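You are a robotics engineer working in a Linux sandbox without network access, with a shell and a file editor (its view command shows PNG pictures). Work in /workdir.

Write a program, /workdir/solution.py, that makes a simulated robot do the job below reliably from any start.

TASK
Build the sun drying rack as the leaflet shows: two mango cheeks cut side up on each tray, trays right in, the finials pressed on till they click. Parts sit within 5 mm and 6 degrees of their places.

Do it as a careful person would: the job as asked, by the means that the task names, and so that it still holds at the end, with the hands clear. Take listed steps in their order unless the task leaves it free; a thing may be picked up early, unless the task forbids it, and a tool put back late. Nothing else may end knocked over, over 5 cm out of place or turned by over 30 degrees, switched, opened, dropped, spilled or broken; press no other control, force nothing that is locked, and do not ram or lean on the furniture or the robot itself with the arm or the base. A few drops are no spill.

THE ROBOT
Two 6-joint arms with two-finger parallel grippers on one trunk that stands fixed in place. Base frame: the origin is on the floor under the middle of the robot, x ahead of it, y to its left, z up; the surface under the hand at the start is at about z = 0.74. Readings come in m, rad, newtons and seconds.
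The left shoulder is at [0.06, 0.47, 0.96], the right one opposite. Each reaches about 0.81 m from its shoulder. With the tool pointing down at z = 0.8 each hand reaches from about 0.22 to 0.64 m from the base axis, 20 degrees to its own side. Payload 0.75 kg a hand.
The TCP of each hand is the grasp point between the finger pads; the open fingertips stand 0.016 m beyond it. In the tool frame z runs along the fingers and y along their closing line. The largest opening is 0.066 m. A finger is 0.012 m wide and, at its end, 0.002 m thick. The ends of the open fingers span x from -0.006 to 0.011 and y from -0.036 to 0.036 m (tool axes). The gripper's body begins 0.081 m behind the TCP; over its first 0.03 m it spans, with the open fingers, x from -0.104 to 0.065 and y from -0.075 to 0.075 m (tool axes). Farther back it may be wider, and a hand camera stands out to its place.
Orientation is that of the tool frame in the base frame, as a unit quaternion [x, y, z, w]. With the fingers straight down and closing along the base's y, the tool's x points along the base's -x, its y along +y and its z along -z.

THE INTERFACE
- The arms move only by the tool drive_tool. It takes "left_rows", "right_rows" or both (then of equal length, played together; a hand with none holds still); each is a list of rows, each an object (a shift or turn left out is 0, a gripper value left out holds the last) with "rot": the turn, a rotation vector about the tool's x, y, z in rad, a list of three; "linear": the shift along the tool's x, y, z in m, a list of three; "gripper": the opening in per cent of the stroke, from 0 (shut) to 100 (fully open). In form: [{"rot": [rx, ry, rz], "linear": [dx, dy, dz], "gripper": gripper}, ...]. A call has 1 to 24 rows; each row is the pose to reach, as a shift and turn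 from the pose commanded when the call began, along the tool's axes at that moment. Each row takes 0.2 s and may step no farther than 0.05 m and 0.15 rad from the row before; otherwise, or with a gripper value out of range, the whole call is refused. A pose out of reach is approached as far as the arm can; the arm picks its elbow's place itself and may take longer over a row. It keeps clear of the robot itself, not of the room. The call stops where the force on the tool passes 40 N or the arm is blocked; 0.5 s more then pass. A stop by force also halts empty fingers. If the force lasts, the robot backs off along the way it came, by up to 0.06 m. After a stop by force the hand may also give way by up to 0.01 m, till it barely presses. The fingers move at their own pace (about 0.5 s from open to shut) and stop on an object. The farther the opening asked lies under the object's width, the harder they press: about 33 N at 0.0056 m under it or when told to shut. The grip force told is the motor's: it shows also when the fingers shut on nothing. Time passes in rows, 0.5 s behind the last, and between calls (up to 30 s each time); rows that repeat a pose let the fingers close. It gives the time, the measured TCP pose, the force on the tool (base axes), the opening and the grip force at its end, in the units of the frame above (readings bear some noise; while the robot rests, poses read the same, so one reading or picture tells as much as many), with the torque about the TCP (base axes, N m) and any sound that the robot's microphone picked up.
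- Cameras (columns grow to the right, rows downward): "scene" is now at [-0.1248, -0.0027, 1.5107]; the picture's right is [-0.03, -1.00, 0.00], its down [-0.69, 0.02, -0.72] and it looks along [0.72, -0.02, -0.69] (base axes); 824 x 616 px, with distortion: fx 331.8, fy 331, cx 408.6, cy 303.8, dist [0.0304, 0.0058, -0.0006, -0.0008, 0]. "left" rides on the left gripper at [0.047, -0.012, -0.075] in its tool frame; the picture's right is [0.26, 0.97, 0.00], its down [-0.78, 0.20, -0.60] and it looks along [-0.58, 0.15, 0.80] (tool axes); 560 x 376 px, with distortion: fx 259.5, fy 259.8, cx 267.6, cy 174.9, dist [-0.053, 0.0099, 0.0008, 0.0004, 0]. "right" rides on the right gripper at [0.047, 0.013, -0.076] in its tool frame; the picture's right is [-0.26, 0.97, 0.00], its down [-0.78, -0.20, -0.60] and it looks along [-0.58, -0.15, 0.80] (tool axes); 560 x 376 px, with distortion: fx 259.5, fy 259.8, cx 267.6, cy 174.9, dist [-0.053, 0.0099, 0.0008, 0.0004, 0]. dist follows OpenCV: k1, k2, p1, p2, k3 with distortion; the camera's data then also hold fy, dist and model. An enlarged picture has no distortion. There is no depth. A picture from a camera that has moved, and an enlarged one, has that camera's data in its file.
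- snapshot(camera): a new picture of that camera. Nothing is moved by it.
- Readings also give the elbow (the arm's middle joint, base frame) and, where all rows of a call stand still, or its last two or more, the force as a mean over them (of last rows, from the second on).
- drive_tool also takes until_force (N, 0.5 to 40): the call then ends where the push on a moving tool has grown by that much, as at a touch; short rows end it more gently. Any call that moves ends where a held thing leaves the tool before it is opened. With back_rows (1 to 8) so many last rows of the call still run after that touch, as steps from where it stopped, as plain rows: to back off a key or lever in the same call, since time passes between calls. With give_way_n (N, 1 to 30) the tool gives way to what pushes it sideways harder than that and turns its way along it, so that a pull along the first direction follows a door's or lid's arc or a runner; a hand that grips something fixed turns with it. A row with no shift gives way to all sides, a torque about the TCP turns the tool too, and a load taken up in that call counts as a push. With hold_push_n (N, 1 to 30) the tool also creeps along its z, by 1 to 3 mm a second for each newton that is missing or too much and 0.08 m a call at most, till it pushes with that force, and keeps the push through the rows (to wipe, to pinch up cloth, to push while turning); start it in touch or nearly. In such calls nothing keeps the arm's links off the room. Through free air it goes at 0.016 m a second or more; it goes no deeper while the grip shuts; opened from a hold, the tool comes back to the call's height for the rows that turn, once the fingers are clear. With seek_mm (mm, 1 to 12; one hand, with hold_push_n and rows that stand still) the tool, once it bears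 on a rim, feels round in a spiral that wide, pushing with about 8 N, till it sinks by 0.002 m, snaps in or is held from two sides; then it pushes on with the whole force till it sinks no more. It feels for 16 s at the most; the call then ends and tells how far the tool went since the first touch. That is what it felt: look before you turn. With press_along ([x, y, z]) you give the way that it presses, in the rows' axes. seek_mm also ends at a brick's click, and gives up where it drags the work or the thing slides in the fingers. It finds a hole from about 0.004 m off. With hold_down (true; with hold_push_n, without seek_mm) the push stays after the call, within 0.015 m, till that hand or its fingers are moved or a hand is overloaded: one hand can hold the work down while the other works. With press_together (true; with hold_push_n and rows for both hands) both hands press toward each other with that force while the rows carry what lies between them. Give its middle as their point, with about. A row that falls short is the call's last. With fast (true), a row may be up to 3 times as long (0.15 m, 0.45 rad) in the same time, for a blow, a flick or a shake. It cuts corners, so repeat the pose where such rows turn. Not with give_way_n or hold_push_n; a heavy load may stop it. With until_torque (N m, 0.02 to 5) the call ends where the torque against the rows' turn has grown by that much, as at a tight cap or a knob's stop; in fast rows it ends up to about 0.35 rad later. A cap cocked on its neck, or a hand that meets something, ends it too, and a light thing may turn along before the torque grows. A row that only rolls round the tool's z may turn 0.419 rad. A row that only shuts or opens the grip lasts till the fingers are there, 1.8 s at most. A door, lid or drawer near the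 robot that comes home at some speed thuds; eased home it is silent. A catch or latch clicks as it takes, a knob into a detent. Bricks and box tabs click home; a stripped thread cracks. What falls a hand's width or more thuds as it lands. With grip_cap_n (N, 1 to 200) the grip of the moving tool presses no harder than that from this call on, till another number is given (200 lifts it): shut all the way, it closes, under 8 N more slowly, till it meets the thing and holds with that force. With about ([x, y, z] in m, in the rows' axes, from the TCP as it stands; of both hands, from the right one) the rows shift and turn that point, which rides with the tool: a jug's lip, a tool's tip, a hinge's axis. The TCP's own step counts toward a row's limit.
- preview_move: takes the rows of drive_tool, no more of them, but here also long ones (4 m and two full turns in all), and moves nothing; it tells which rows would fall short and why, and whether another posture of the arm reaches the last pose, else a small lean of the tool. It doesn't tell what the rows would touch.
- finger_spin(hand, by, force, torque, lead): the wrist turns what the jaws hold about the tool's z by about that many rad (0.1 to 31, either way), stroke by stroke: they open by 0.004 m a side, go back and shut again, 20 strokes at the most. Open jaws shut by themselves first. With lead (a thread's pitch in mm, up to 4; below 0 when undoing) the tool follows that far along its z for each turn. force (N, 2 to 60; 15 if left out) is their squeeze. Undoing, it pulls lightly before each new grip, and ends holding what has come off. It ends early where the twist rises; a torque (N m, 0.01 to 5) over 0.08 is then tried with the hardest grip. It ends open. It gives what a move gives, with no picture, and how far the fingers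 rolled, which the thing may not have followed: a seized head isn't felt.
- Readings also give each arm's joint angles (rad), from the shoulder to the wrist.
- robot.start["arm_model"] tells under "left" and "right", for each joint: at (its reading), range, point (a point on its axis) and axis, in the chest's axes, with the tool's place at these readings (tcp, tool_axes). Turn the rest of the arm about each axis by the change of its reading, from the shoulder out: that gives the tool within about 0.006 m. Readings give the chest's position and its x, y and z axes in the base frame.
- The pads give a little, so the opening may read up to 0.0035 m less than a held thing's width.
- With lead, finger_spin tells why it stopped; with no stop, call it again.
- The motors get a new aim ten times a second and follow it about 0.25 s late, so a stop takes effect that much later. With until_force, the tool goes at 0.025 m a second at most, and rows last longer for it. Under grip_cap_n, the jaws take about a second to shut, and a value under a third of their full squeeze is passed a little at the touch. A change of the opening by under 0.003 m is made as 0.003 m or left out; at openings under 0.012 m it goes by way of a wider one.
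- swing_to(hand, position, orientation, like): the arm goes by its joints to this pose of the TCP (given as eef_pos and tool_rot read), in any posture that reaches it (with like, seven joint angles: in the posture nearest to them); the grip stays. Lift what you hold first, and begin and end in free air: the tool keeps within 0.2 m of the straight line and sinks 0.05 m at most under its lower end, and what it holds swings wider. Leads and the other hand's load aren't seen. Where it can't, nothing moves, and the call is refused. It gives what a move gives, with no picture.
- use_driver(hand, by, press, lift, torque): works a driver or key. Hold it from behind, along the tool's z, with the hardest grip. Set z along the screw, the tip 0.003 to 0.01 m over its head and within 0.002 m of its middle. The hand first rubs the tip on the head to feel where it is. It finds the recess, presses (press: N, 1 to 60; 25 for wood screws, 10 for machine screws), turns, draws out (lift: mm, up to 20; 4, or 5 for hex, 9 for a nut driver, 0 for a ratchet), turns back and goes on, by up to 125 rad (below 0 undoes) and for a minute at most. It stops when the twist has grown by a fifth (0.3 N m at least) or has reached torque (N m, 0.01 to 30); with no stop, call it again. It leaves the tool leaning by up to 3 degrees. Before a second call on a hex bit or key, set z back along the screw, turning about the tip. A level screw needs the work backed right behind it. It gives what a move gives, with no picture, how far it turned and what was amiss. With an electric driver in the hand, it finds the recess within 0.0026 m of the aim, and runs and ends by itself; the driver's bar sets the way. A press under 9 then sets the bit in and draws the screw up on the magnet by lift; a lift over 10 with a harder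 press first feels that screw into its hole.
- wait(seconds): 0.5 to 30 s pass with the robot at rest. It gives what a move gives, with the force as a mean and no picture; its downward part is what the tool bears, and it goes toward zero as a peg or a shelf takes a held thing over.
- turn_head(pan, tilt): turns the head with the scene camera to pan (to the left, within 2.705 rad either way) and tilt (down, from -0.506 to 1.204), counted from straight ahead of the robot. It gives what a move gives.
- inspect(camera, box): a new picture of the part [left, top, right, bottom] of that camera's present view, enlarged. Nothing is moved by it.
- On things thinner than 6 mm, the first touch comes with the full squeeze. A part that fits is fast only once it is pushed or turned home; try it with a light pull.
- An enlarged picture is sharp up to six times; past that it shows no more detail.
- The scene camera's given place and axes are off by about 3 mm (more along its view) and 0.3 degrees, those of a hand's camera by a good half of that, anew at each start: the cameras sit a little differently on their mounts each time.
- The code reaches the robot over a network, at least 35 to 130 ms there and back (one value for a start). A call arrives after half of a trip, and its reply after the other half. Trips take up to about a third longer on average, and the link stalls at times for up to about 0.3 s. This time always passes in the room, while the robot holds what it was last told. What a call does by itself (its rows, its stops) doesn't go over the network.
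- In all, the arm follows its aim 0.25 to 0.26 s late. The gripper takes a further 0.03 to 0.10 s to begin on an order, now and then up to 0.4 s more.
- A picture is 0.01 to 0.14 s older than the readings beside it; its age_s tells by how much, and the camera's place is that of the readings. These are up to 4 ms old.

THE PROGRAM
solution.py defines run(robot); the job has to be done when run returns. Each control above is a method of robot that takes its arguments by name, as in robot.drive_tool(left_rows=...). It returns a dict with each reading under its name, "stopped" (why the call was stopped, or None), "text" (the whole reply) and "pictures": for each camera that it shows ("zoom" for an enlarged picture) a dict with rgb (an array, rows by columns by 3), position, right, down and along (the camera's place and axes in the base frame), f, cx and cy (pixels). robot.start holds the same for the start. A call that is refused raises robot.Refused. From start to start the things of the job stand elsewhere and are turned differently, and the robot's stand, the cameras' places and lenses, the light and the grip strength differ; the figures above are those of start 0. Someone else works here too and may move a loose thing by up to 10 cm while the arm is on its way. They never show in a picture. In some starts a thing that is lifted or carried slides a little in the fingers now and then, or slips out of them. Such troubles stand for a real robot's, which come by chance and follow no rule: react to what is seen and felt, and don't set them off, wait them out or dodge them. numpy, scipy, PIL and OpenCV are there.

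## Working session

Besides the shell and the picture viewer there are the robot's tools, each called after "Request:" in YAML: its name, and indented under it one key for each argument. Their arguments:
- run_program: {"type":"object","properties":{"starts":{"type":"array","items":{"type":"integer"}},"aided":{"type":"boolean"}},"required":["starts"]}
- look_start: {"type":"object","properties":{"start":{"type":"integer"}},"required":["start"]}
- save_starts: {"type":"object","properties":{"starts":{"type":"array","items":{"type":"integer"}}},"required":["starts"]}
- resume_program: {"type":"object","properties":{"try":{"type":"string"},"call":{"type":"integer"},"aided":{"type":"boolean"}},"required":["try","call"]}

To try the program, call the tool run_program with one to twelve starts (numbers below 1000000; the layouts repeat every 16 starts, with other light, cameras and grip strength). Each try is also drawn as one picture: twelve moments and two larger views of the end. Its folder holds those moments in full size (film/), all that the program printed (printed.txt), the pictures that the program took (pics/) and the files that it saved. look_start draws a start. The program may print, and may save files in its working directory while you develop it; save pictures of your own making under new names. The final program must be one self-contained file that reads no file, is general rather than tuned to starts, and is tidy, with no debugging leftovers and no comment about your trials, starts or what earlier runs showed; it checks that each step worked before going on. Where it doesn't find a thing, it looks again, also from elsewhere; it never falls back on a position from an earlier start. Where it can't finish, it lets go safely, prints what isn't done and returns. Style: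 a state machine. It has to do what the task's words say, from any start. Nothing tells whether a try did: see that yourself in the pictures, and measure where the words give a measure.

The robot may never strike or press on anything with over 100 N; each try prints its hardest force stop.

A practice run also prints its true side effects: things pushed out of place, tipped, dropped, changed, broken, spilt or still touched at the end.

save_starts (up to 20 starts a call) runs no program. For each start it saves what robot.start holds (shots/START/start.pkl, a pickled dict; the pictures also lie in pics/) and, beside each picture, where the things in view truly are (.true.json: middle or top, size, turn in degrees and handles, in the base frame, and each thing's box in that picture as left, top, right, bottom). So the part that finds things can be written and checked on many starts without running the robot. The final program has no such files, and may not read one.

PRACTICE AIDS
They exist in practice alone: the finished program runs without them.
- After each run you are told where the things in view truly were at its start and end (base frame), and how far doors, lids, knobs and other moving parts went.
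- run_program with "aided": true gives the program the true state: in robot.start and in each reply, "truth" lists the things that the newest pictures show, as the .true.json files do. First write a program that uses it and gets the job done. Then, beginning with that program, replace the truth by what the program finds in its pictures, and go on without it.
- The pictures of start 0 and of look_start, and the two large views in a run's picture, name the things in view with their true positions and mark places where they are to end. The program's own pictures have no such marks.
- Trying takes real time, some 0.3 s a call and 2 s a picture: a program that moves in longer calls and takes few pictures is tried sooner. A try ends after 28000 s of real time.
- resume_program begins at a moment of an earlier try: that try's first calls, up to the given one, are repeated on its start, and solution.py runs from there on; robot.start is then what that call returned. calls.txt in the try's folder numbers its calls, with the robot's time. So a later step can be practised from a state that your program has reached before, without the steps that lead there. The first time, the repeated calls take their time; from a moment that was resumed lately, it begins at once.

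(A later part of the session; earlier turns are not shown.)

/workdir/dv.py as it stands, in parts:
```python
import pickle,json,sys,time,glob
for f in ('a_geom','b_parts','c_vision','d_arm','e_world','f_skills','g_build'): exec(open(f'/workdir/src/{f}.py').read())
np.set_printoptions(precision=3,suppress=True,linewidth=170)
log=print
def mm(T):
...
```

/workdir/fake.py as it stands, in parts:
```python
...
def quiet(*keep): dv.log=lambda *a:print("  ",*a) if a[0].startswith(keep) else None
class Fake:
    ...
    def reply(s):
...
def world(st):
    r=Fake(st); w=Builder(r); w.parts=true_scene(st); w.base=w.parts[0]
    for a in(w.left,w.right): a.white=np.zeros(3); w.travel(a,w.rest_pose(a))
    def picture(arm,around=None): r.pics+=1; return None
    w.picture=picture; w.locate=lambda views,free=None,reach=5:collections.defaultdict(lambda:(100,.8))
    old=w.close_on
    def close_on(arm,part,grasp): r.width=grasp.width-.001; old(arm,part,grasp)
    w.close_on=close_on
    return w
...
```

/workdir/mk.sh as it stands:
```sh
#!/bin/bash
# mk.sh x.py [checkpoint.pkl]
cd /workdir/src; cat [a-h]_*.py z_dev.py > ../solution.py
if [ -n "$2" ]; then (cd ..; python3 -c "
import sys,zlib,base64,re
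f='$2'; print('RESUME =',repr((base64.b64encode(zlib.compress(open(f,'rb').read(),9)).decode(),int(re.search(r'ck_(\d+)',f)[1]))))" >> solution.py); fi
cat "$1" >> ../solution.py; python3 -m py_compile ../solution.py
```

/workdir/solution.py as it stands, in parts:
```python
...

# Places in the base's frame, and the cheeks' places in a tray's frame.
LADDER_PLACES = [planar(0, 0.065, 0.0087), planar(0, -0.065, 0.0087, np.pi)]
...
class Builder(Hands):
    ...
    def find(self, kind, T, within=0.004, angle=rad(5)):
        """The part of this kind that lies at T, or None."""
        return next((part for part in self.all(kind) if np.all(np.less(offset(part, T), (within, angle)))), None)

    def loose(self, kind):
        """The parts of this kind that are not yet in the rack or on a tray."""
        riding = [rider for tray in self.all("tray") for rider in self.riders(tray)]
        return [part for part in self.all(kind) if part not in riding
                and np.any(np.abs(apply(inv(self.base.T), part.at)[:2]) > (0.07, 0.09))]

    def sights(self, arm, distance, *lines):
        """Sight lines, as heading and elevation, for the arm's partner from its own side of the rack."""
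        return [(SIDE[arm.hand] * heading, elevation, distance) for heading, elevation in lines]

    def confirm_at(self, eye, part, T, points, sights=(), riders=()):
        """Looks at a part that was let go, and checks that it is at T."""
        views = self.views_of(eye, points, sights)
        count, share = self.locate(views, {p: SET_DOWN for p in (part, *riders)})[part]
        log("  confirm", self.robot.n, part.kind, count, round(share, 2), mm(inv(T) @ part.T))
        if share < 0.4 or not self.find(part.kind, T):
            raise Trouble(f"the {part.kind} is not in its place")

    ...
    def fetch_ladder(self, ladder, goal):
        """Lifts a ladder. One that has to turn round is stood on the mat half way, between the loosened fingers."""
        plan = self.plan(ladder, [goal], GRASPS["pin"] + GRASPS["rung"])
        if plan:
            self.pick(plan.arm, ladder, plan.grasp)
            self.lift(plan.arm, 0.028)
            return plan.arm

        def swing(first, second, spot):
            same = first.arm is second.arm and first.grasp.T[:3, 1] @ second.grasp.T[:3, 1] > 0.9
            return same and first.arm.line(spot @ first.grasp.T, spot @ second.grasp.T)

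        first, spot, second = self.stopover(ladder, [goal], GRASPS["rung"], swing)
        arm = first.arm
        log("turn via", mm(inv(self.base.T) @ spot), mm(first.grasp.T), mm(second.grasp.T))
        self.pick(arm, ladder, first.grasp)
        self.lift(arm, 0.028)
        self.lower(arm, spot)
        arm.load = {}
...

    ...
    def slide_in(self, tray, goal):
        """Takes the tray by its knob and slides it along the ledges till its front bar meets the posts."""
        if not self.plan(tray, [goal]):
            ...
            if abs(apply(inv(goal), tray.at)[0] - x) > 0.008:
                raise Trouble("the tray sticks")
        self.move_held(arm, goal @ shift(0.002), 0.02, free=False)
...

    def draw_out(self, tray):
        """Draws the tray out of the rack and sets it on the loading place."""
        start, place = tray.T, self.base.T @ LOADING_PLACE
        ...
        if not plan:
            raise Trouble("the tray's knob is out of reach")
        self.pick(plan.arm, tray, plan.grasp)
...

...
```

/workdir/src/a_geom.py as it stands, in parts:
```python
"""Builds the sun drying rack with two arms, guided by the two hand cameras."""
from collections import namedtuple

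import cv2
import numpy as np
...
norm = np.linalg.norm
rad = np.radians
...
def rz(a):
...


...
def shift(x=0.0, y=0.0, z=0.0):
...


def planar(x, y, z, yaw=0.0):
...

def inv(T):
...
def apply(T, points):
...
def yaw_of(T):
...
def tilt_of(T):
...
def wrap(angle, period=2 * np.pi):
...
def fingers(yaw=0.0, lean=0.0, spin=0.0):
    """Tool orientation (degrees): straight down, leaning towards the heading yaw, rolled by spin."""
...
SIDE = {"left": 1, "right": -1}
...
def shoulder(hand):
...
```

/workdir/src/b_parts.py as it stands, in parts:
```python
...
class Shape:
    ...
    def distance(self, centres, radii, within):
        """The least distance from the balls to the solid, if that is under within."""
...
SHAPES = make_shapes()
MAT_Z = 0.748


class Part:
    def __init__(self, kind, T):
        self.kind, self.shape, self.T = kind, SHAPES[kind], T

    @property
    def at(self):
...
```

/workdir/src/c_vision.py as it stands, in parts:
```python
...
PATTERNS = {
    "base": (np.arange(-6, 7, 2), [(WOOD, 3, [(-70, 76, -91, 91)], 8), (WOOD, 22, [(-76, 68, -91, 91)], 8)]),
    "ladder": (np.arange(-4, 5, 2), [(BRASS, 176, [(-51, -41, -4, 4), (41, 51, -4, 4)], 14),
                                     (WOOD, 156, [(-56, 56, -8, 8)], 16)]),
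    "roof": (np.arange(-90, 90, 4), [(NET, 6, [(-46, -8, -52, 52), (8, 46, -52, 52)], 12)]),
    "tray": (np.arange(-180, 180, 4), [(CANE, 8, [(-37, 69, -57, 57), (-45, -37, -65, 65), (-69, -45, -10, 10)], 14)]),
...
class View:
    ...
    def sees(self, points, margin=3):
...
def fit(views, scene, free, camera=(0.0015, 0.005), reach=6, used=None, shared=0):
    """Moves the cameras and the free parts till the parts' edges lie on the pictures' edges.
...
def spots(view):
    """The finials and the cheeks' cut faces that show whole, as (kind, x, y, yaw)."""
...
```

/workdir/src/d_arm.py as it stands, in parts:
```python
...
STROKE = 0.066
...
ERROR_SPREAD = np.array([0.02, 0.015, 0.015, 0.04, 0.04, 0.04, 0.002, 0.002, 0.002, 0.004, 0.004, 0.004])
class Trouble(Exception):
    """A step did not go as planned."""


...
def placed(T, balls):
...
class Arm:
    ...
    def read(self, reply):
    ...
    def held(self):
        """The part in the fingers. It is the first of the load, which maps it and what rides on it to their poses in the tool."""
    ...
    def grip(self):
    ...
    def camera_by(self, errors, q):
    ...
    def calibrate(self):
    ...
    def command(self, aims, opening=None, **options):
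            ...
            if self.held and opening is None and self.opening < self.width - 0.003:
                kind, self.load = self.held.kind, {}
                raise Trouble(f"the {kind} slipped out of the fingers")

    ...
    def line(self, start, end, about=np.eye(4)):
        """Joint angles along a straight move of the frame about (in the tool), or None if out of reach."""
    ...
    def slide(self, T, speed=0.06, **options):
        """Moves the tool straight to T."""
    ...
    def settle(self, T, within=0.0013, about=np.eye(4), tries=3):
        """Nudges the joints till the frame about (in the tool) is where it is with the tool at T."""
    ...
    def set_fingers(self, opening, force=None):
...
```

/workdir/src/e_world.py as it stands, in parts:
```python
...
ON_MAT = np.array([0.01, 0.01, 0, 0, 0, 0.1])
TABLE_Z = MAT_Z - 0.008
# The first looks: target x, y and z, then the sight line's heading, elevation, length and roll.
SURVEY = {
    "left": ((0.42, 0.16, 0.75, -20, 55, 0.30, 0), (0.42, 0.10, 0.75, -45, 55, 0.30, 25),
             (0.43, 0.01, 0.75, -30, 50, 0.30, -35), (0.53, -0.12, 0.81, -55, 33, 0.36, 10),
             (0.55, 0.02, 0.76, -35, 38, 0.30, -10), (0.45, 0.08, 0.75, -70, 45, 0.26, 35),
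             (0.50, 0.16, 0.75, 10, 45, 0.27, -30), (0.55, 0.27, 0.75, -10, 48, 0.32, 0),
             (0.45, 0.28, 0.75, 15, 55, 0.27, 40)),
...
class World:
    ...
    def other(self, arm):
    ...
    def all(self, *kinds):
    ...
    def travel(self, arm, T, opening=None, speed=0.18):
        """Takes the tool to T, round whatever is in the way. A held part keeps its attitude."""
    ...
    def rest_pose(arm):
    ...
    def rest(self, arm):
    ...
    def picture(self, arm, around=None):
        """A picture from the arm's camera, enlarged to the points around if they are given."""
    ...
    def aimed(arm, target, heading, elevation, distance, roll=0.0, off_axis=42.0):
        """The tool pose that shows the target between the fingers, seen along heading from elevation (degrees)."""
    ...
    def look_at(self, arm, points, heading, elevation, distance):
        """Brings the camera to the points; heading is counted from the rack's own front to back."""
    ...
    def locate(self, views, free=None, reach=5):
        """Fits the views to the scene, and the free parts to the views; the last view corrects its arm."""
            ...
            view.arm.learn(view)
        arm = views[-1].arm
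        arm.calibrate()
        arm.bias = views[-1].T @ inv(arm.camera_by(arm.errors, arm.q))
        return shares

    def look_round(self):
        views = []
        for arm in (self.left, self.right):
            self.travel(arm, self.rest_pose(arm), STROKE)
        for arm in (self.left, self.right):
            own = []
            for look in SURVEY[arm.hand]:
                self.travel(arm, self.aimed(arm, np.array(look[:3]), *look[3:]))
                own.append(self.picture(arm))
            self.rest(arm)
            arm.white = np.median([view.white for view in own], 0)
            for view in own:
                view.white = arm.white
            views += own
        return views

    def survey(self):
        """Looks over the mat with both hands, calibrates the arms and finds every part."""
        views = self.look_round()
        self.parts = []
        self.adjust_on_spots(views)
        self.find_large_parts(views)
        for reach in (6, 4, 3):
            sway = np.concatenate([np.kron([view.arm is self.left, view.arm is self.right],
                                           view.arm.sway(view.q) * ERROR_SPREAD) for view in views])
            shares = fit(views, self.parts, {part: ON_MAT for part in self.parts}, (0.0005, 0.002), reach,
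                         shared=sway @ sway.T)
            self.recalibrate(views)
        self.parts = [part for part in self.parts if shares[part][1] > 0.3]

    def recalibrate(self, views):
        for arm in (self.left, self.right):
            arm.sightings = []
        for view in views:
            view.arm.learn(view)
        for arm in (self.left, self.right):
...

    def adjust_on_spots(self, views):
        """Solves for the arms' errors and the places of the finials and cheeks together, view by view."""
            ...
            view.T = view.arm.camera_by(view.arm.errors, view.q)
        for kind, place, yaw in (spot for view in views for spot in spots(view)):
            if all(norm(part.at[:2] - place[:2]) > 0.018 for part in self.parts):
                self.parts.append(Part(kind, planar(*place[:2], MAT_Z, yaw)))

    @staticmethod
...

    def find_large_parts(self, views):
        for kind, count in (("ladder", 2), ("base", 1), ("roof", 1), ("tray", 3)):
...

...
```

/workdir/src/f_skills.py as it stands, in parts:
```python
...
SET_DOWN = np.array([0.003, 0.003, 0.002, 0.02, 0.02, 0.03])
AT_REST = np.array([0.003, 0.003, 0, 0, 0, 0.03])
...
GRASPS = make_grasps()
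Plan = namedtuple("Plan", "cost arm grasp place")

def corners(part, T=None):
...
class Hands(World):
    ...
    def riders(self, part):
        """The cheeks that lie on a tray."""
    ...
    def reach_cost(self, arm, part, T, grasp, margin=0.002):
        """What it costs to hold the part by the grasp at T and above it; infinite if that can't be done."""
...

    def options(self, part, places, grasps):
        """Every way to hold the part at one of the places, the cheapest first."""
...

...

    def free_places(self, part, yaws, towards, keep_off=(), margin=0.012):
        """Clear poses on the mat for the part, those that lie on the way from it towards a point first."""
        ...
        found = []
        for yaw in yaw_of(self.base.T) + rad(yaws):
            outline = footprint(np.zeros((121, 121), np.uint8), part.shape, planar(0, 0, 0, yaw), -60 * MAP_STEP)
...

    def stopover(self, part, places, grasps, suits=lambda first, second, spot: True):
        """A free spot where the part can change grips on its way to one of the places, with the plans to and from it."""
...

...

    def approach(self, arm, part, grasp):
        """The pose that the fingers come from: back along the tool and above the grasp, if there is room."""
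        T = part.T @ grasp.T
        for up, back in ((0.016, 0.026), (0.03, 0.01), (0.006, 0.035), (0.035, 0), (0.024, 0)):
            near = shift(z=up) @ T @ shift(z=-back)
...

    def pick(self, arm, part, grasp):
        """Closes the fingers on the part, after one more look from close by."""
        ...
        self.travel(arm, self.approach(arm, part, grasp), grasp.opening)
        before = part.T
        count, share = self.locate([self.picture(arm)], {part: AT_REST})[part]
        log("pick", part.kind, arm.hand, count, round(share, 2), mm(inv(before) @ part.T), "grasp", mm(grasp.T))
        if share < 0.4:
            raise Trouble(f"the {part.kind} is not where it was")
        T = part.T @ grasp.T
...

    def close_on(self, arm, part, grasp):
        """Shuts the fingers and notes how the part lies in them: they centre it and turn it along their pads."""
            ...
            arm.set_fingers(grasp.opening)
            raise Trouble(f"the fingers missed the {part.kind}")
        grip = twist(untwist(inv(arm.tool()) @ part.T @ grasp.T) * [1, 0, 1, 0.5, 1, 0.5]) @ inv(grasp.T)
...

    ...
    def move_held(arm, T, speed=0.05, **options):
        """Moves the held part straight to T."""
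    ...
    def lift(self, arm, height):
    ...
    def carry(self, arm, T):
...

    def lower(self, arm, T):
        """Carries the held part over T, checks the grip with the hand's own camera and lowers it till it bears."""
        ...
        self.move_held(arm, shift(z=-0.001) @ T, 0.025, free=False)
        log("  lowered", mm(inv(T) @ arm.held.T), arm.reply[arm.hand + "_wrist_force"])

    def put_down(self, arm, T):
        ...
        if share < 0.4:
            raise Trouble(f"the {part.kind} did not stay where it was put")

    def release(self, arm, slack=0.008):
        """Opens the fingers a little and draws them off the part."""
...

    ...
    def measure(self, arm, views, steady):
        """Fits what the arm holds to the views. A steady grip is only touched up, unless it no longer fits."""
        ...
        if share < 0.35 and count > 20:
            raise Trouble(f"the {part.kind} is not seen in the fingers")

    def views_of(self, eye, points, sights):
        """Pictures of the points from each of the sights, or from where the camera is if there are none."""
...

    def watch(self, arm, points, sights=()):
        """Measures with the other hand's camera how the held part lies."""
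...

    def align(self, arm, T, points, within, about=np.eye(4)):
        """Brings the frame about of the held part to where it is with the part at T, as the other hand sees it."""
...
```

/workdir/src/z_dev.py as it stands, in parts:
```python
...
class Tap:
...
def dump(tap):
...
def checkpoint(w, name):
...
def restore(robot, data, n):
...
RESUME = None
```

```bash
cd /workdir && python3 - <<'E'
s=open('src/b_parts.py').read()
s=s.replace('''MAT_Z = 0.748
''','''MAT_Z = 0.748
KIT = {"ladder": 2, "roof": 1, "tray": 3, "cheek": 6, "finial": 4}
SYMMETRY = {"roof": 2, "cheek": 2, "finial": 24}
''')
s=s.replace('''        self.kind, self.shape, self.T = kind, SHAPES[kind], T
''','''        self.kind, self.shape, self.T = kind, SHAPES[kind], T
        self.symmetry = SYMMETRY.get(kind, 1)
''')
s=s.rstrip('\n')+'''

    def like_poses(self, T):
        """The poses in which the part looks just as it does at T."""
        return [T @ planar(0, 0, 0, 2 * np.pi * k / self.symmetry) for k in range(self.symmetry)]

    def offset(self, T):
        """How far the part is from the pose T, in metres and in radians."""
        step = inv(T) @ self.T
        yaw = 0 if self.kind == "finial" else wrap(yaw_of(step), 2 * np.pi / self.symmetry)
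        return norm(step[:3, 3]), np.hypot(tilt_of(step), yaw)

    def is_at(self, T, within=0.004, angle=5):
        return bool(np.all(np.less(self.offset(T), (within, rad(angle)))))


'''
open('src/b_parts.py','w').write(s)

s=open('src/d_arm.py').read()
s=s.replace('''    """A step did not go as planned."""
''','''    """A step did not go as planned. A part given as lost is no longer where it was thought to be."""

    def __init__(self, message, lost=None):
        super().__init__(message)
        self.lost = lost
''')
s=s.replace('''                kind, self.load = self.held.kind, {}
                raise Trouble(f"the {kind} slipped out of the fingers")''','''                raise Trouble(f"the {self.held.kind} slipped out of the fingers", self.held)''')
open('src/d_arm.py','w').write(s)

s=open('src/e_world.py').read()
a=s.index("    def look_round("); b=s.index("    def recalibrate(")
s=s[:a]+'''    def look_round(self):
        """Pictures of the whole mat from both hands."""
        views = []
        for arm in (self.left, self.right):
            self.travel(arm, self.rest_pose(arm), STROKE)
        for arm in (self.left, self.right):
            for look in SURVEY[arm.hand]:
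                with suppress(Trouble):
                    if self.base:
                        self.look_at(arm, np.array(look[:3]) + 0.04 * RING, *look[3:6])
                    else:
                        self.travel(arm, self.aimed(arm, np.array(look[:3]), *look[3:]))
                    views.append(self.picture(arm))
            self.rest(arm)
        return views

    def survey(self):
        """Looks over the mat with both hands, calibrates the arms and finds every part."""
        self.parts, self.base = [], None
        views = self.look_round()
        whites = {arm: np.median([view.white for view in views if view.arm is arm], 0) for arm in (self.left, self.right)}
        for view in views:
            view.white = view.arm.white = whites[view.arm]
        self.adjust_on_spots(views)
        self.find_furniture(views)
        self.find_loose(views)
        for reach in (6, 4, 3):
            sway = np.concatenate([np.kron([view.arm is self.left, view.arm is self.right],
                                           view.arm.sway(view.q) * ERROR_SPREAD) for view in views])
            shares = fit(views, self.parts, {part: ON_MAT for part in self.parts}, (0.0005, 0.002), reach,
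                         shared=sway @ sway.T)
            self.recalibrate(views)
        self.parts = [part for part in self.parts if shares[part][1] > 0.3 or part.kind not in KIT]

'''+s[b:]
s=s.replace('''        for kind, place, yaw in (spot for view in views for spot in spots(view)):
            if all(norm(part.at[:2] - place[:2]) > 0.018 for part in self.parts):
                self.parts.append(Part(kind, planar(*place[:2], MAT_Z, yaw)))
''','')
a=s.index("    def find_large_parts(")
s=s[:a]+'''    def find_furniture(self, views):
        """Finds what stays where it is: the base, the mat and the ladders' holders."""
        self.find_large(views, "ladder", 2)
        self.find_large(views, "base", 1)
        if not self.all("base"):
            raise Trouble("the base was not found")
        self.base = self.all("base")[0]
        self.parts.append(Part("mat", self.base.T))
        for ladder in self.all("ladder"):
            self.parts.append(Part("holder", shift(z=MAT_Z - ladder.at[2]) @ ladder.T))

    def missing(self):
        return [kind for kind, count in KIT.items() if len(self.all(kind)) < count]

    def find_loose(self, views):
        """Looks in the views for the parts that are missing."""
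        for kind in self.missing():
            if kind in PATTERNS:
                self.find_large(views, kind, KIT[kind])
        for view in views:
            for kind, place, yaw in spots(view) if self.missing() else ():
                sight = (place - view.T[:3, 3]) / norm(place - view.T[:3, 3])
                known = any(norm(np.cross(apply(part.T, part.shape.middle) - place, sight)) < 0.018 for part in self.all(kind))
                if kind in self.missing() and not known:
                    self.confirm(views, [Part(kind, planar(*place[:2], MAT_Z, yaw))])

    def find_large(self, views, kind, count):
        for T in search(views, kind, count + 2):
            if len(self.all(kind)) < count and all(norm(part.at[:2] - T[:2, 3]) > 0.03 for part in self.all(kind)):
                turns = (0, np.pi) if kind == "ladder" else (0,)
                self.confirm(views, [Part(kind, T @ planar(0, 0, 0, turn)) for turn in turns])

    def confirm(self, views, guesses):
        """Fits each guess to the pictures and keeps the best one if its edges are really there."""
        scores = []
        for part in guesses:
            near = sorted(views, key=lambda view: -view.sees(apply(part.T, part.shape.points)).mean())[:6]
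            count, share = fit(near, self.parts + [part], {part: ON_MAT}, (0.0002, 0.0005), 9, [part])[part]
            scores.append(share * (count > 25))
        log("  guess", part.kind, part.at, count, np.round(scores, 2))
        if max(scores) > 0.35:
            self.parts.append(guesses[int(np.argmax(scores))])

    def look_again(self, near):
        """Looks for missing parts round a point, or over the whole mat if there is none."""
        if near is None:
            views = self.look_round()
        else:
            arm = self.left if near[1] > self.base.at[1] else self.right
            self.rest(self.other(arm))
            heading = np.degrees(np.arctan2(*(near - shoulder(arm.hand))[1::-1]))
            views = self.views_of(arm, np.r_[near[:2], MAT_Z] + 0.09 * RING, [(heading + turn, 55, 0.30) for turn in (-20, 20)])
        for view in views:
            self.locate([view])
        self.find_loose(views)

    def views_of(self, eye, points, sights):
        """Pictures of the points from each of the sights, or from where the camera is if there are none."""
        views = []
        for sight in sights or [None]:
            if sight:
                self.look_at(eye, points, *sight)
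            views.append(self.picture(eye, points))
        return views


'''
s=s.replace('''TABLE_Z = MAT_Z - 0.008
''','''TABLE_Z = MAT_Z - 0.008
RING = np.array([rz(turn)[:, 0] for turn in rad(np.arange(0, 360, 45))])
''')
s=s.replace('''        arm = views[-1].arm
        arm.calibrate()
        arm.bias = views[-1].T @ inv(arm.camera_by(arm.errors, arm.q))
''','''        arm = views[-1].arm
        arm.calibrate()
        if views[-1].q is arm.q:
            arm.bias = views[-1].T @ inv(arm.camera_by(arm.errors, arm.q))
''')
open('src/e_world.py','w').write(s)

s=open('src/a_geom.py').read()
s=s.replace("from collections import namedtuple\n","from collections import namedtuple\nfrom contextlib import suppress\n")
open('src/a_geom.py','w').write(s)

s=open('src/f_skills.py').read()
a=s.index("    def views_of("); b=s.index("    def watch(")
s=s[:a]+s[b:]
s=s.replace('"cost arm grasp place"','"cost arm grasp here there"')
a=s.index("    def options("); b=s.index("    def free_places(")
s=s[:a]+'''    def options(self, part, T, grasps=None):
        """Every way to hold the part at T, the cheapest first."""
        plans = (Plan(grasp.cost + self.reach_cost(arm, part, T, grasp), arm, grasp, T, T)
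                 for arm in (self.right, self.left) for grasp in grasps or GRASPS[part.kind])
        return sorted((plan for plan in plans if plan.cost < np.inf), key=lambda plan: plan.cost)

    def cheapest(self, part, plans, T):
        """The cheapest of the plans whose hold also serves with the part at T and on the way between, or None."""
        best, least = None, np.inf
        for cost, arm, grasp, here, _ in plans:
            for there in part.like_poses(T) if cost < least else ():
                turn = abs(yaw_of(inv(here) @ there))
                total = cost + 0.1 * turn + self.reach_cost(arm, part, there, grasp) if turn < rad(170) else np.inf
                if total < least and arm.line(*(shift(z=0.025) @ P @ grasp.T for P in (here, there)), inv(grasp.T)):
                    best, least = Plan(total, arm, grasp, here, there), total
        return best

    def plan(self, part, goal, grasps=None):
        """How to take the part from where it is (there) to the goal (here) in one grip, or None."""
        return self.cheapest(part, self.options(part, goal, grasps), part.T)

'''+s[b:]
a=s.index("    def stopover("); b=s.index("    def approach(")
s=s[:a]+'''    def stopover(self, part, goal, grasps=None, suits=lambda first, second: True):
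        """Plans from where the part is to a free spot where it can change grips, and from the goal back to that spot."""
        starts, ends, found = self.options(part, part.T, grasps), self.options(part, goal, grasps), []
        for spot in self.free_places(part, 30, goal[:3, 3]):
            second = self.cheapest(part, ends, spot)
            first = second and self.cheapest(part, [plan for plan in starts if suits(plan, second)], spot)
            if first:
                found.append((first.cost + second.cost + 0.05 * len(found), first, second))
                if len(found) > 10:
                    break
        if not found:
            raise Trouble(f"no way to bring the {part.kind} to its place")
        return min(found, key=lambda item: item[0])[1:]

    # -- taking and leaving

    def fetch(self, part, goal):
        """Lifts the part with a grip that serves at the goal, after setting it down once if it needs that."""
        plan = self.plan(part, goal)
        if not plan:
            self.move(part, self.stopover(part, goal)[0])
            plan = self.plan(part, goal)
        if not plan:
            raise Trouble(f"no grip on the {part.kind} serves")
        part.T = plan.there
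        self.pick(plan.arm, part, plan.grasp)
        self.lift(plan.arm, 0.028)
        return plan.arm

    def move(self, part, plan):
        self.pick(plan.arm, part, plan.grasp)
        self.lift(plan.arm, 0.028)
        self.put_down(plan.arm, plan.there)

    def move_aside(self, part, keep_off):
        starts = self.options(part, part.T)
        for spot in self.free_places(part, 45, part.at, keep_off):
            plan = self.cheapest(part, starts, spot)
            if plan and plan.cost < starts[0].cost + 1:
                return self.move(part, plan)
        raise Trouble(f"no free place for the {part.kind}")

'''+s[b:]
s=s.replace("def free_places(self, part, yaws, towards","def free_places(self, part, turn_step, towards").replace("rad(yaws):","rad(np.arange(0, 360 / part.symmetry, turn_step)):")
s=s.replace('''raise Trouble(f"the {part.kind} is not where it was")''','''raise Trouble(f"the {part.kind} is not where it was", part)''')
s=s.replace('''raise Trouble(f"the fingers missed the {part.kind}")''','''raise Trouble(f"the fingers missed the {part.kind}", part)''')
s=s.replace('''did not stay where it was put")''','''did not stay where it was put", part)''')
s=s.replace('''raise Trouble(f"the {part.kind} is not seen in the fingers")''','''raise Trouble(f"the {part.kind} is not seen in the fingers")''')
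a=s.index("    def lower("); b=s.index("    def release(")
s=s[:a]+'''    def lower(self, arm, T, onto=None):
        """Carries the held part over T, checks the grip and the part that it goes onto, and lowers it till it bears."""
        self.carry(arm, shift(z=0.02) @ T)
        view = self.picture(arm)
        self.measure(arm, [view], True)
        if onto:
            T = inv(onto.T) @ T
            self.recheck(onto, view)
            T = onto.T @ T
        self.move_held(arm, shift(z=0.006) @ T, 0.04)
        arm.settle(shift(z=0.006) @ T @ inv(arm.grip), 0.0015, arm.grip)
        self.move_held(arm, shift(z=-0.0005) @ T, 0.025, free=False)
        log("  lowered", mm(inv(T) @ arm.held.T), arm.reply[arm.hand + "_wrist_force"])

    def put_down(self, arm, T, onto=None):
        part = arm.held
        self.lower(arm, T, onto)
        self.release(arm)
        part.T = planar(*part.at[:2], T[2, 3], yaw_of(part.T))
        self.recheck(part, self.picture(arm))
        log("  put", mm(inv(T) @ part.T))

    def recheck(self, part, view):
        """Touches up the place of a part that lies at rest, and makes sure that it is still there."""
        before = part.T
        count, share = self.locate([view], {p: AT_REST for p in (part, *self.riders(part))})[part]
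        log("  recheck", self.robot.n, part.kind, count, round(share, 2), mm(inv(before) @ part.T))
        if share < 0.45:
            raise Trouble(f"the {part.kind} is not where it was", part)

'''+s[b:]
a=s.index("        before = part.T\n        count, share = self.locate([self.picture(arm)], {part: AT_REST})"); b=s.index("        T = part.T @ grasp.T\n        arm.slide(between")
s=s[:a]+'''        log("pick", part.kind, arm.hand, "grasp", mm(grasp.T))
        self.recheck(part, self.picture(arm))
'''+s[b:]
open('src/f_skills.py','w').write(s)
E
cat > src/g_build.py <<'E'
# ---------------------------------------------------------------- the leaflet's steps

# Places in the base's frame, and the cheeks' places in a tray's frame.
LADDER_PLACES = [planar(0, 0.065, 0.0087), planar(0, -0.065, 0.0087, np.pi)]
TRAY_PLACES = [shift(-0.0165, 0, 0.0357 + 0.046 * level) for level in range(3)]
ROOF_PLACE = shift(z=0.1717)
FINIAL_PLACES = [shift(x, y, 0.1807) for x in (0.046, -0.046) for y in (-0.065, 0.065)]
LOADING_PLACE = shift(x=-0.167)
CHEEK_PLACES = [shift(0.0165, y, 0.003) for y in (0.027, -0.027)]


class Builder(Hands):
    """The single steps of the assembly."""

    def find(self, kind, T, *limits):
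        """The part of this kind that lies at T, or None."""
        return next((part for part in self.all(kind) if part.is_at(T, *limits)), None)

    def loose(self, kind):
        """The parts of this kind that are not yet in the rack or on a tray."""
        riding = [rider for tray in self.all("tray") for rider in self.riders(tray)]
        return [part for part in self.all(kind) if part not in riding
                and np.any(np.abs(apply(inv(self.base.T), part.at)[:2]) > (0.07, 0.09))]

    def nearest(self, kind, T):
        return min(self.loose(kind), key=lambda part: norm(part.at - T[:3, 3]))

    @staticmethod
    def sights(arm, distance, *lines):
        """Sight lines, as heading and elevation, for the arm's partner from its own side of the rack."""
        return [(SIDE[arm.hand] * heading, elevation, distance) for heading, elevation in lines]

    def confirm_at(self, eye, part, T, points):
        """Looks at a part that was let go, and checks that it is at T."""
        free = {p: SET_DOWN for p in (part, *self.riders(part))}
        count, share = self.locate([self.picture(eye, points)], free)[part]
        log("  confirm", self.robot.n, part.kind, count, round(share, 2), mm(inv(T) @ part.T))
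        if share < 0.4 or not part.is_at(T):
            raise Trouble(f"the {part.kind} is not in its place")

    def thread(self, arm, goal, points, depth):
        """Lowers the held part till its pegs or holes have taken, depth above the goal, and lets it go at the goal."""
        part = arm.held
        for _ in range(4):
            self.align(arm, shift(z=depth + 0.003) @ goal, points, 0.0011)
            self.move_held(arm, shift(z=depth - 0.007) @ goal, 0.02, free=False)
            self.watch(arm, points)
            log("  entered", mm(inv(goal) @ part.T))
            if (corners(part) - corners(part, goal))[:4, 2].max() < depth - 0.003:
                break
            self.lift(arm, 0.014)
        else:
            raise Trouble(f"the {part.kind} does not go into its place")
        self.move_held(arm, goal, 0.02, free=False)
        self.release(arm, 0.012)
        part.T = goal
        self.confirm_at(self.other(arm), part, goal, points)
        part.T = goal

    # -- ladders

    def fetch_ladder(self, ladder, goal):
        """Lifts a ladder. One that has to turn round is stood on the mat half way, between the loosened fingers."""
        plan = self.plan(ladder, goal, GRASPS["pin"] + GRASPS["rung"])
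        if plan:
            self.pick(plan.arm, ladder, plan.grasp)
            self.lift(plan.arm, 0.028)
            return plan.arm

        def swings(first, second):
            same = first.arm is second.arm and first.grasp.T[:3, 1] @ second.grasp.T[:3, 1] > 0.9
            return same and first.arm.line(second.there @ first.grasp.T, second.there @ second.grasp.T)

        first, second = self.stopover(ladder, goal, GRASPS["rung"], swings)
        arm = first.arm
        log("turn via", mm(inv(self.base.T) @ first.there), mm(first.grasp.T), mm(second.grasp.T))
        self.pick(arm, ladder, first.grasp)
        self.lift(arm, 0.028)
        self.lower(arm, first.there)
        arm.load = {}
        arm.set_fingers(arm.width + 0.005)
        ladder.T = planar(*ladder.at[:2], MAT_Z, yaw_of(ladder.T))
        arm.slide(ladder.T @ second.grasp.T, 0.07)
        arm.settle(ladder.T @ second.grasp.T, 0.002)
        self.close_on(arm, ladder, second.grasp)
        self.lift(arm, 0.028)
        return arm

    def stand_ladder(self, goal):
        ladder = self.nearest("ladder", goal)
        arm = self.fetch_ladder(ladder, goal)
        self.carry(arm, shift(z=0.024) @ goal)
        points = np.r_[corners(ladder), corners(ladder, goal)]
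        far_side = (goal[1, 3] - self.base.at[1]) * SIDE[arm.hand] < 0
        self.watch(arm, points, self.sights(arm, 0.28, *(((15, 20), (70, 20)) if far_side else ((0, 30), (32, 18)))))
        self.thread(arm, goal, points, 0.0143)

    # -- trays and cheeks

    def in_the_way(self):
        """The small parts that lie on the loading place."""
        area = Part("tray", self.base.T @ LOADING_PLACE)
        found = []
        for part in self.loose("cheek") + self.loose("finial"):
            balls = placed(inv(area.T) @ part.T, part.shape.balls) * [1, 1, 0, 0]
            if area.shape.distance(balls[:, :3], balls[:, 3], 1) < 0.010:
                found.append(part)
        return found, area

    def bring_tray(self, tray):
        place = self.base.T @ LOADING_PLACE
        self.put_down(self.fetch(tray, place), place)

    def slide_in(self, tray, goal):
        """Takes the tray by its knob and slides it along the ledges till its front bar meets the posts."""
        if not self.plan(tray, goal):
            self.bring_tray(tray)
        arm = self.fetch(tray, goal)
        entry = goal @ shift(-0.115, 0, 0.004)
        self.carry(arm, entry @ shift(x=-0.012))
        points = np.r_[corners(tray), corners(tray, goal)]
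        self.watch(arm, points, self.sights(arm, 0.26, (80, 15), (40, 45)))
        self.align(arm, entry, points, 0.0016, shift(x=0.065))
        for x, z in ((-0.075, 0.004), (-0.010, 0.002)):
            self.move_held(arm, goal @ shift(x, 0, z), 0.04, free=False)
            self.watch(arm, points)
            log("  in", x, mm(inv(goal) @ tray.T), arm.reply[arm.hand + "_wrist_force"])
            if abs(apply(inv(goal), tray.at)[0] - x) > 0.008:
                raise Trouble("the tray sticks")
        self.move_held(arm, goal @ shift(0.002), 0.02, free=False)
        log("  home", mm(inv(goal) @ tray.T), arm.reply[arm.hand + "_wrist_force"])
        self.release(arm)
        self.confirm_at(self.other(arm), tray, goal, points)

    def draw_out(self, tray):
        """Draws the tray out of the rack and sets it on the loading place."""
        start, place = tray.T, self.base.T @ LOADING_PLACE
        plan = self.plan(tray, place)
        if not plan:
            raise Trouble("the tray's knob is out of reach")
        self.pick(plan.arm, tray, plan.grasp)
        self.move_held(plan.arm, start @ shift(-0.004, 0, 0.003), 0.03, free=False)
        self.move_held(plan.arm, start @ shift(-0.160, 0, 0.004), 0.05, free=False)
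        self.put_down(plan.arm, place)

    def lay_cheek(self, tray, place):
        cheek = self.find("cheek", tray.T @ place, 0.02, 180) or self.nearest("cheek", tray.T @ place)
        self.put_down(self.fetch(cheek, tray.T @ place), tray.T @ place, tray)

    # -- roof and finials

    def lay_roof(self, goal):
        roof = self.all("roof")[0]
        arm = self.fetch(roof, goal)
        self.carry(arm, shift(z=0.036) @ goal)
        points = np.r_[corners(roof), corners(roof, goal)]
        self.watch(arm, points, self.sights(arm, 0.25, (20, 12), (65, 35)))
        self.thread(arm, goal, points, 0.022)

    def press_finial(self, goal):
        side = np.sign(goal[1, 3] - self.base.at[1])
        finial = max(self.loose("finial"), key=lambda part: side * part.at[1])
        arm = self.fetch(finial, goal)
        self.carry(arm, shift(z=0.024) @ goal)
        points = np.r_[corners(finial), corners(finial, goal)]
        self.watch(arm, points, self.sights(arm, 0.20, (10, 15), (75, 15)))
        self.align(arm, shift(z=0.016) @ goal, points, 0.0009)
        checkpoint(self, "finial")
        self.move_held(arm, shift(z=0.006) @ goal, 0.02, free=False)
        self.watch(arm, points)
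        log("  entered", mm(inv(goal) @ finial.T), arm.reply[arm.hand + "_wrist_force"])
        raise NotImplementedError


E
cat > src/h_job.py <<'E'
# ---------------------------------------------------------------- the state machine


class Job(Builder):
    """Each state does one step and the next is chosen from what the cameras last showed."""

    def __init__(self, robot):
        super().__init__(robot)
        self.last_seen = None
        self.fitted = set()

    def next_state(self):
        if not self.base:
            return self.survey,
        if self.missing():
            return self.search,
        for goal in self.base.T @ LADDER_PLACES:
            if not self.find("ladder", goal):
                return self.stand_ladder, goal
        for level, goal in enumerate(self.base.T @ TRAY_PLACES):
            tray = self.find("tray", goal)
            if not tray or self.empty_places(tray):
                return self.tray_state(level, goal, tray)
        if not self.find("roof", self.base.T @ ROOF_PLACE):
            return self.lay_roof, self.base.T @ ROOF_PLACE
        for goal in self.base.T @ FINIAL_PLACES:
            if not self.find("finial", goal):
                return self.press_finial, goal
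        return None,

    def tray_state(self, level, goal, racked):
        """A tray is fitted first, then drawn out to where the fingers have room for its cheeks, and slid in again."""
        blocking, area = self.in_the_way()
        if blocking:
            return self.move_aside, blocking[0], [area]
        if racked:
            self.fitted.add(level)
            return self.draw_out, racked
        tray = self.nearest("tray", area.T)
        if level not in self.fitted or not self.empty_places(tray):
            return self.slide_in, tray, goal
        if not tray.is_at(area.T, 0.012, 8):
            return self.bring_tray, tray
        return self.lay_cheek, tray, self.empty_places(tray)[0]

    def empty_places(self, tray):
        return [place for place in CHEEK_PLACES if not self.find("cheek", tray.T @ place)]

    def search(self):
        near, self.last_seen = self.last_seen, None
        self.look_again(near)
        if self.missing():
            raise Trouble(f"a {self.missing()[0]} was not found")

    def recover(self, trouble):
        for arm in (self.left, self.right):
            if arm.held and arm.held is not trouble.lost:
                raise trouble
            arm.load = {}
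        if trouble.lost:
            gone = (trouble.lost, *self.riders(trouble.lost))
            self.last_seen = trouble.lost.at
            self.parts = [part for part in self.parts if part not in gone]

    def run(self):
        for _ in range(80):
            state, *arguments = self.next_state()
            if not state:
                return
            checkpoint(self, state.__name__)
            try:
                state(*arguments)
            except Trouble as trouble:
                log("TROUBLE", self.robot.n, trouble); print("trouble", self.robot.n, state.__name__, trouble)
                self.troubles = getattr(self, "troubles", 0) + 1
                if self.troubles > 4:
                    raise
                self.recover(trouble)


E
cat > src/x5.py <<'E'
def run(robot):
    w = restore(robot, *RESUME) if RESUME else Job(Tap(robot)); tap = w.robot
    if type(w) is not Job:
        w.__class__ = Job; w.last_seen = None; w.fitted = set()
        for p in w.parts: p.symmetry = SYMMETRY.get(p.kind, 1)
    w.troubles = 0
    try:
        w.run()
    except Exception as e:
        print("ended by", repr(e)); log(traceback.format_exc())
    dump(tap)
E
sed -i "s/'f_skills','g_build')/'f_skills','g_build','h_job')/; s/^log=print/log=print; checkpoint=lambda *a:None/" dv.py
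sed -i 's/w=Builder(r)/w=Job(r)/' fake.py
cat > t12.py <<'E'
exec(open('fake.py').read())
quiet(*sys.argv[1].split(','))
def pf(self,goal):
    side = np.sign(goal[1, 3] - self.base.at[1])
    finial = max(self.loose("finial"), key=lambda part: side * part.at[1])
    arm = self.fetch(finial, goal); z=arm.grip[2,:3]; print('      finial',arm.hand,'lean',np.degrees(np.arccos(-(inv(arm.grip))[2,2])).round())
    self.carry(arm, shift(z=0.024) @ goal)
    points = np.r_[corners(finial), corners(finial, goal)]
    self.watch(arm, points, self.sights(arm, 0.20, (10, 15), (75, 15)))
    self.move_held(arm,goal); self.release(arm)
Builder.press_finial=pf
for st in map(int,sys.argv[2:]):
    w=world(st); t=time.time()
    try: w.run()
    except Trouble as e:
        print(e,[f.name for f in traceback.extract_tb(e.__traceback__)])
    print(st,w.robot.n,w.robot.pics,round(time.time()-t,1))
E
python3 t12.py none 0 1 3 5 > /tmp/a.txt & python3 t12.py none 10 12 13 14; wait; cat /tmp/a.txt
```

```text
      finial right lean 30.0
      finial left lean 54.0
      finial right lean 30.0
      finial left lean 40.0
10 337 112 24.0
      finial right lean 40.0
      finial left lean 45.0
      finial left lean 50.0
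      finial left lean 30.0
12 309 103 24.3
      finial right lean 30.0
      finial right lean 45.0
      finial right lean 15.0
      finial left lean 30.0
13 349 115 24.8
      finial right lean 30.0
      finial left lean 45.0
      finial right lean 30.0
      finial right lean 30.0
14 317 106 21.4
      finial right lean 40.0
      finial left lean 50.0
      finial right lean 30.0
      finial left lean 30.0
0 327 109 25.9
      finial right lean 30.0
      finial left lean 40.0
      finial right lean 40.0
      finial left lean 15.0
1 311 103 26.4
      finial right lean 30.0
      finial left lean 50.0
      finial right lean 15.0
      finial right lean 30.0
3 338 112 26.1
      finial right lean 45.0
      finial left lean 60.0
      finial right lean 40.0
      finial left lean 45.0
5 380 124 24.3
```

```bash
cd /workdir && ./mk.sh x5.py runs/009_start12/ck_0101_ladder.pkl
```

```text
(no output)
```

Request:
resume_program:
  try: "runs/009_start12"
  call: 101

```text
start 12: the program ran to its end; ended at 635 s after 310 calls; force stops 0; side effects: none; picture: runs/011_start12/film.png
truly, at the start (base frame, m): ladder side middle [0.575, -0.157, 0.842], turned -90.0 degrees; ladder side middle [0.575, -0.222, 0.842], turned -90.0 degrees; cane tray middle [0.573, 0.168, 0.757], turned -90.0 degrees; mango cheek middle [0.419, -0.067, 0.759], turned -78.0 degrees; mango cheek middle [0.438, -0.16, 0.759], turned -63.0 degrees; cane tray middle [0.573, 0.333, 0.757], turned -90.0 degrees; mango cheek middle [0.372, -0.287, 0.759], turned 5.0 degrees; mango cheek middle [0.447, -0.287, 0.759], turned 0.0 degrees; cane tray middle [0.411, 0.333, 0.757], turned -90.0 degrees; mango cheek middle [0.372, -0.392, 0.759], turned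 10.0 degrees; mango cheek middle [0.447, -0.392, 0.759], turned 5.0 degrees; net roof middle [0.575, -0.359, 0.763], turned -90.0 degrees; red finial middle [0.375, 0.208, 0.758], turned -90.0 degrees; red finial middle [0.455, 0.237, 0.758], turned -58.0 degrees; red finial middle [0.381, 0.083, 0.758], turned 162.0 degrees; red finial middle [0.462, 0.123, 0.758], turned 39.0 degrees
truly, at the end (base frame, m): ladder side middle [0.599, 0.047, 0.851], turned -72.0 degrees; ladder side middle [0.64, -0.077, 0.851], turned 108.0 degrees; cane tray middle [0.601, -0.022, 0.8], turned -71.0 degrees; mango cheek middle [0.607, 0.006, 0.81], turned -73.0 degrees; mango cheek middle [0.622, -0.044, 0.808], turned -69.0 degrees; cane tray middle [0.519, -0.03, 0.805], turned -100.0 degrees; mango cheek middle [0.622, -0.042, 0.839], turned 109.0 degrees; mango cheek middle [0.605, 0.007, 0.846], turned -68.0 degrees; cane tray middle [0.596, -0.018, 0.837], turned -72.0 degrees; mango cheek middle [0.51, -0.065, 0.807], turned 85.0 degrees; mango cheek middle [0.509, -0.009, 0.813], turned 126.0 degrees; net roof middle [0.575, -0.359, 0.763], turned -90.0 degrees; red finial middle [0.375, 0.208, 0.758], turned -90.0 degrees; red finial middle [0.455, 0.237, 0.758], turned -58.0 degrees; red finial middle [0.381, 0.083, 0.758], turned 161.0 degrees; red finial middle [0.462, 0.123, 0.758], turned 39.0 degrees
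trouble 118 slide_in the tray is not where it was
trouble 322 slide_in the tray is not in its place
trouble 411 slide_in the tray is not in its place
ended by ValueError('min() iterable argument is empty')
```

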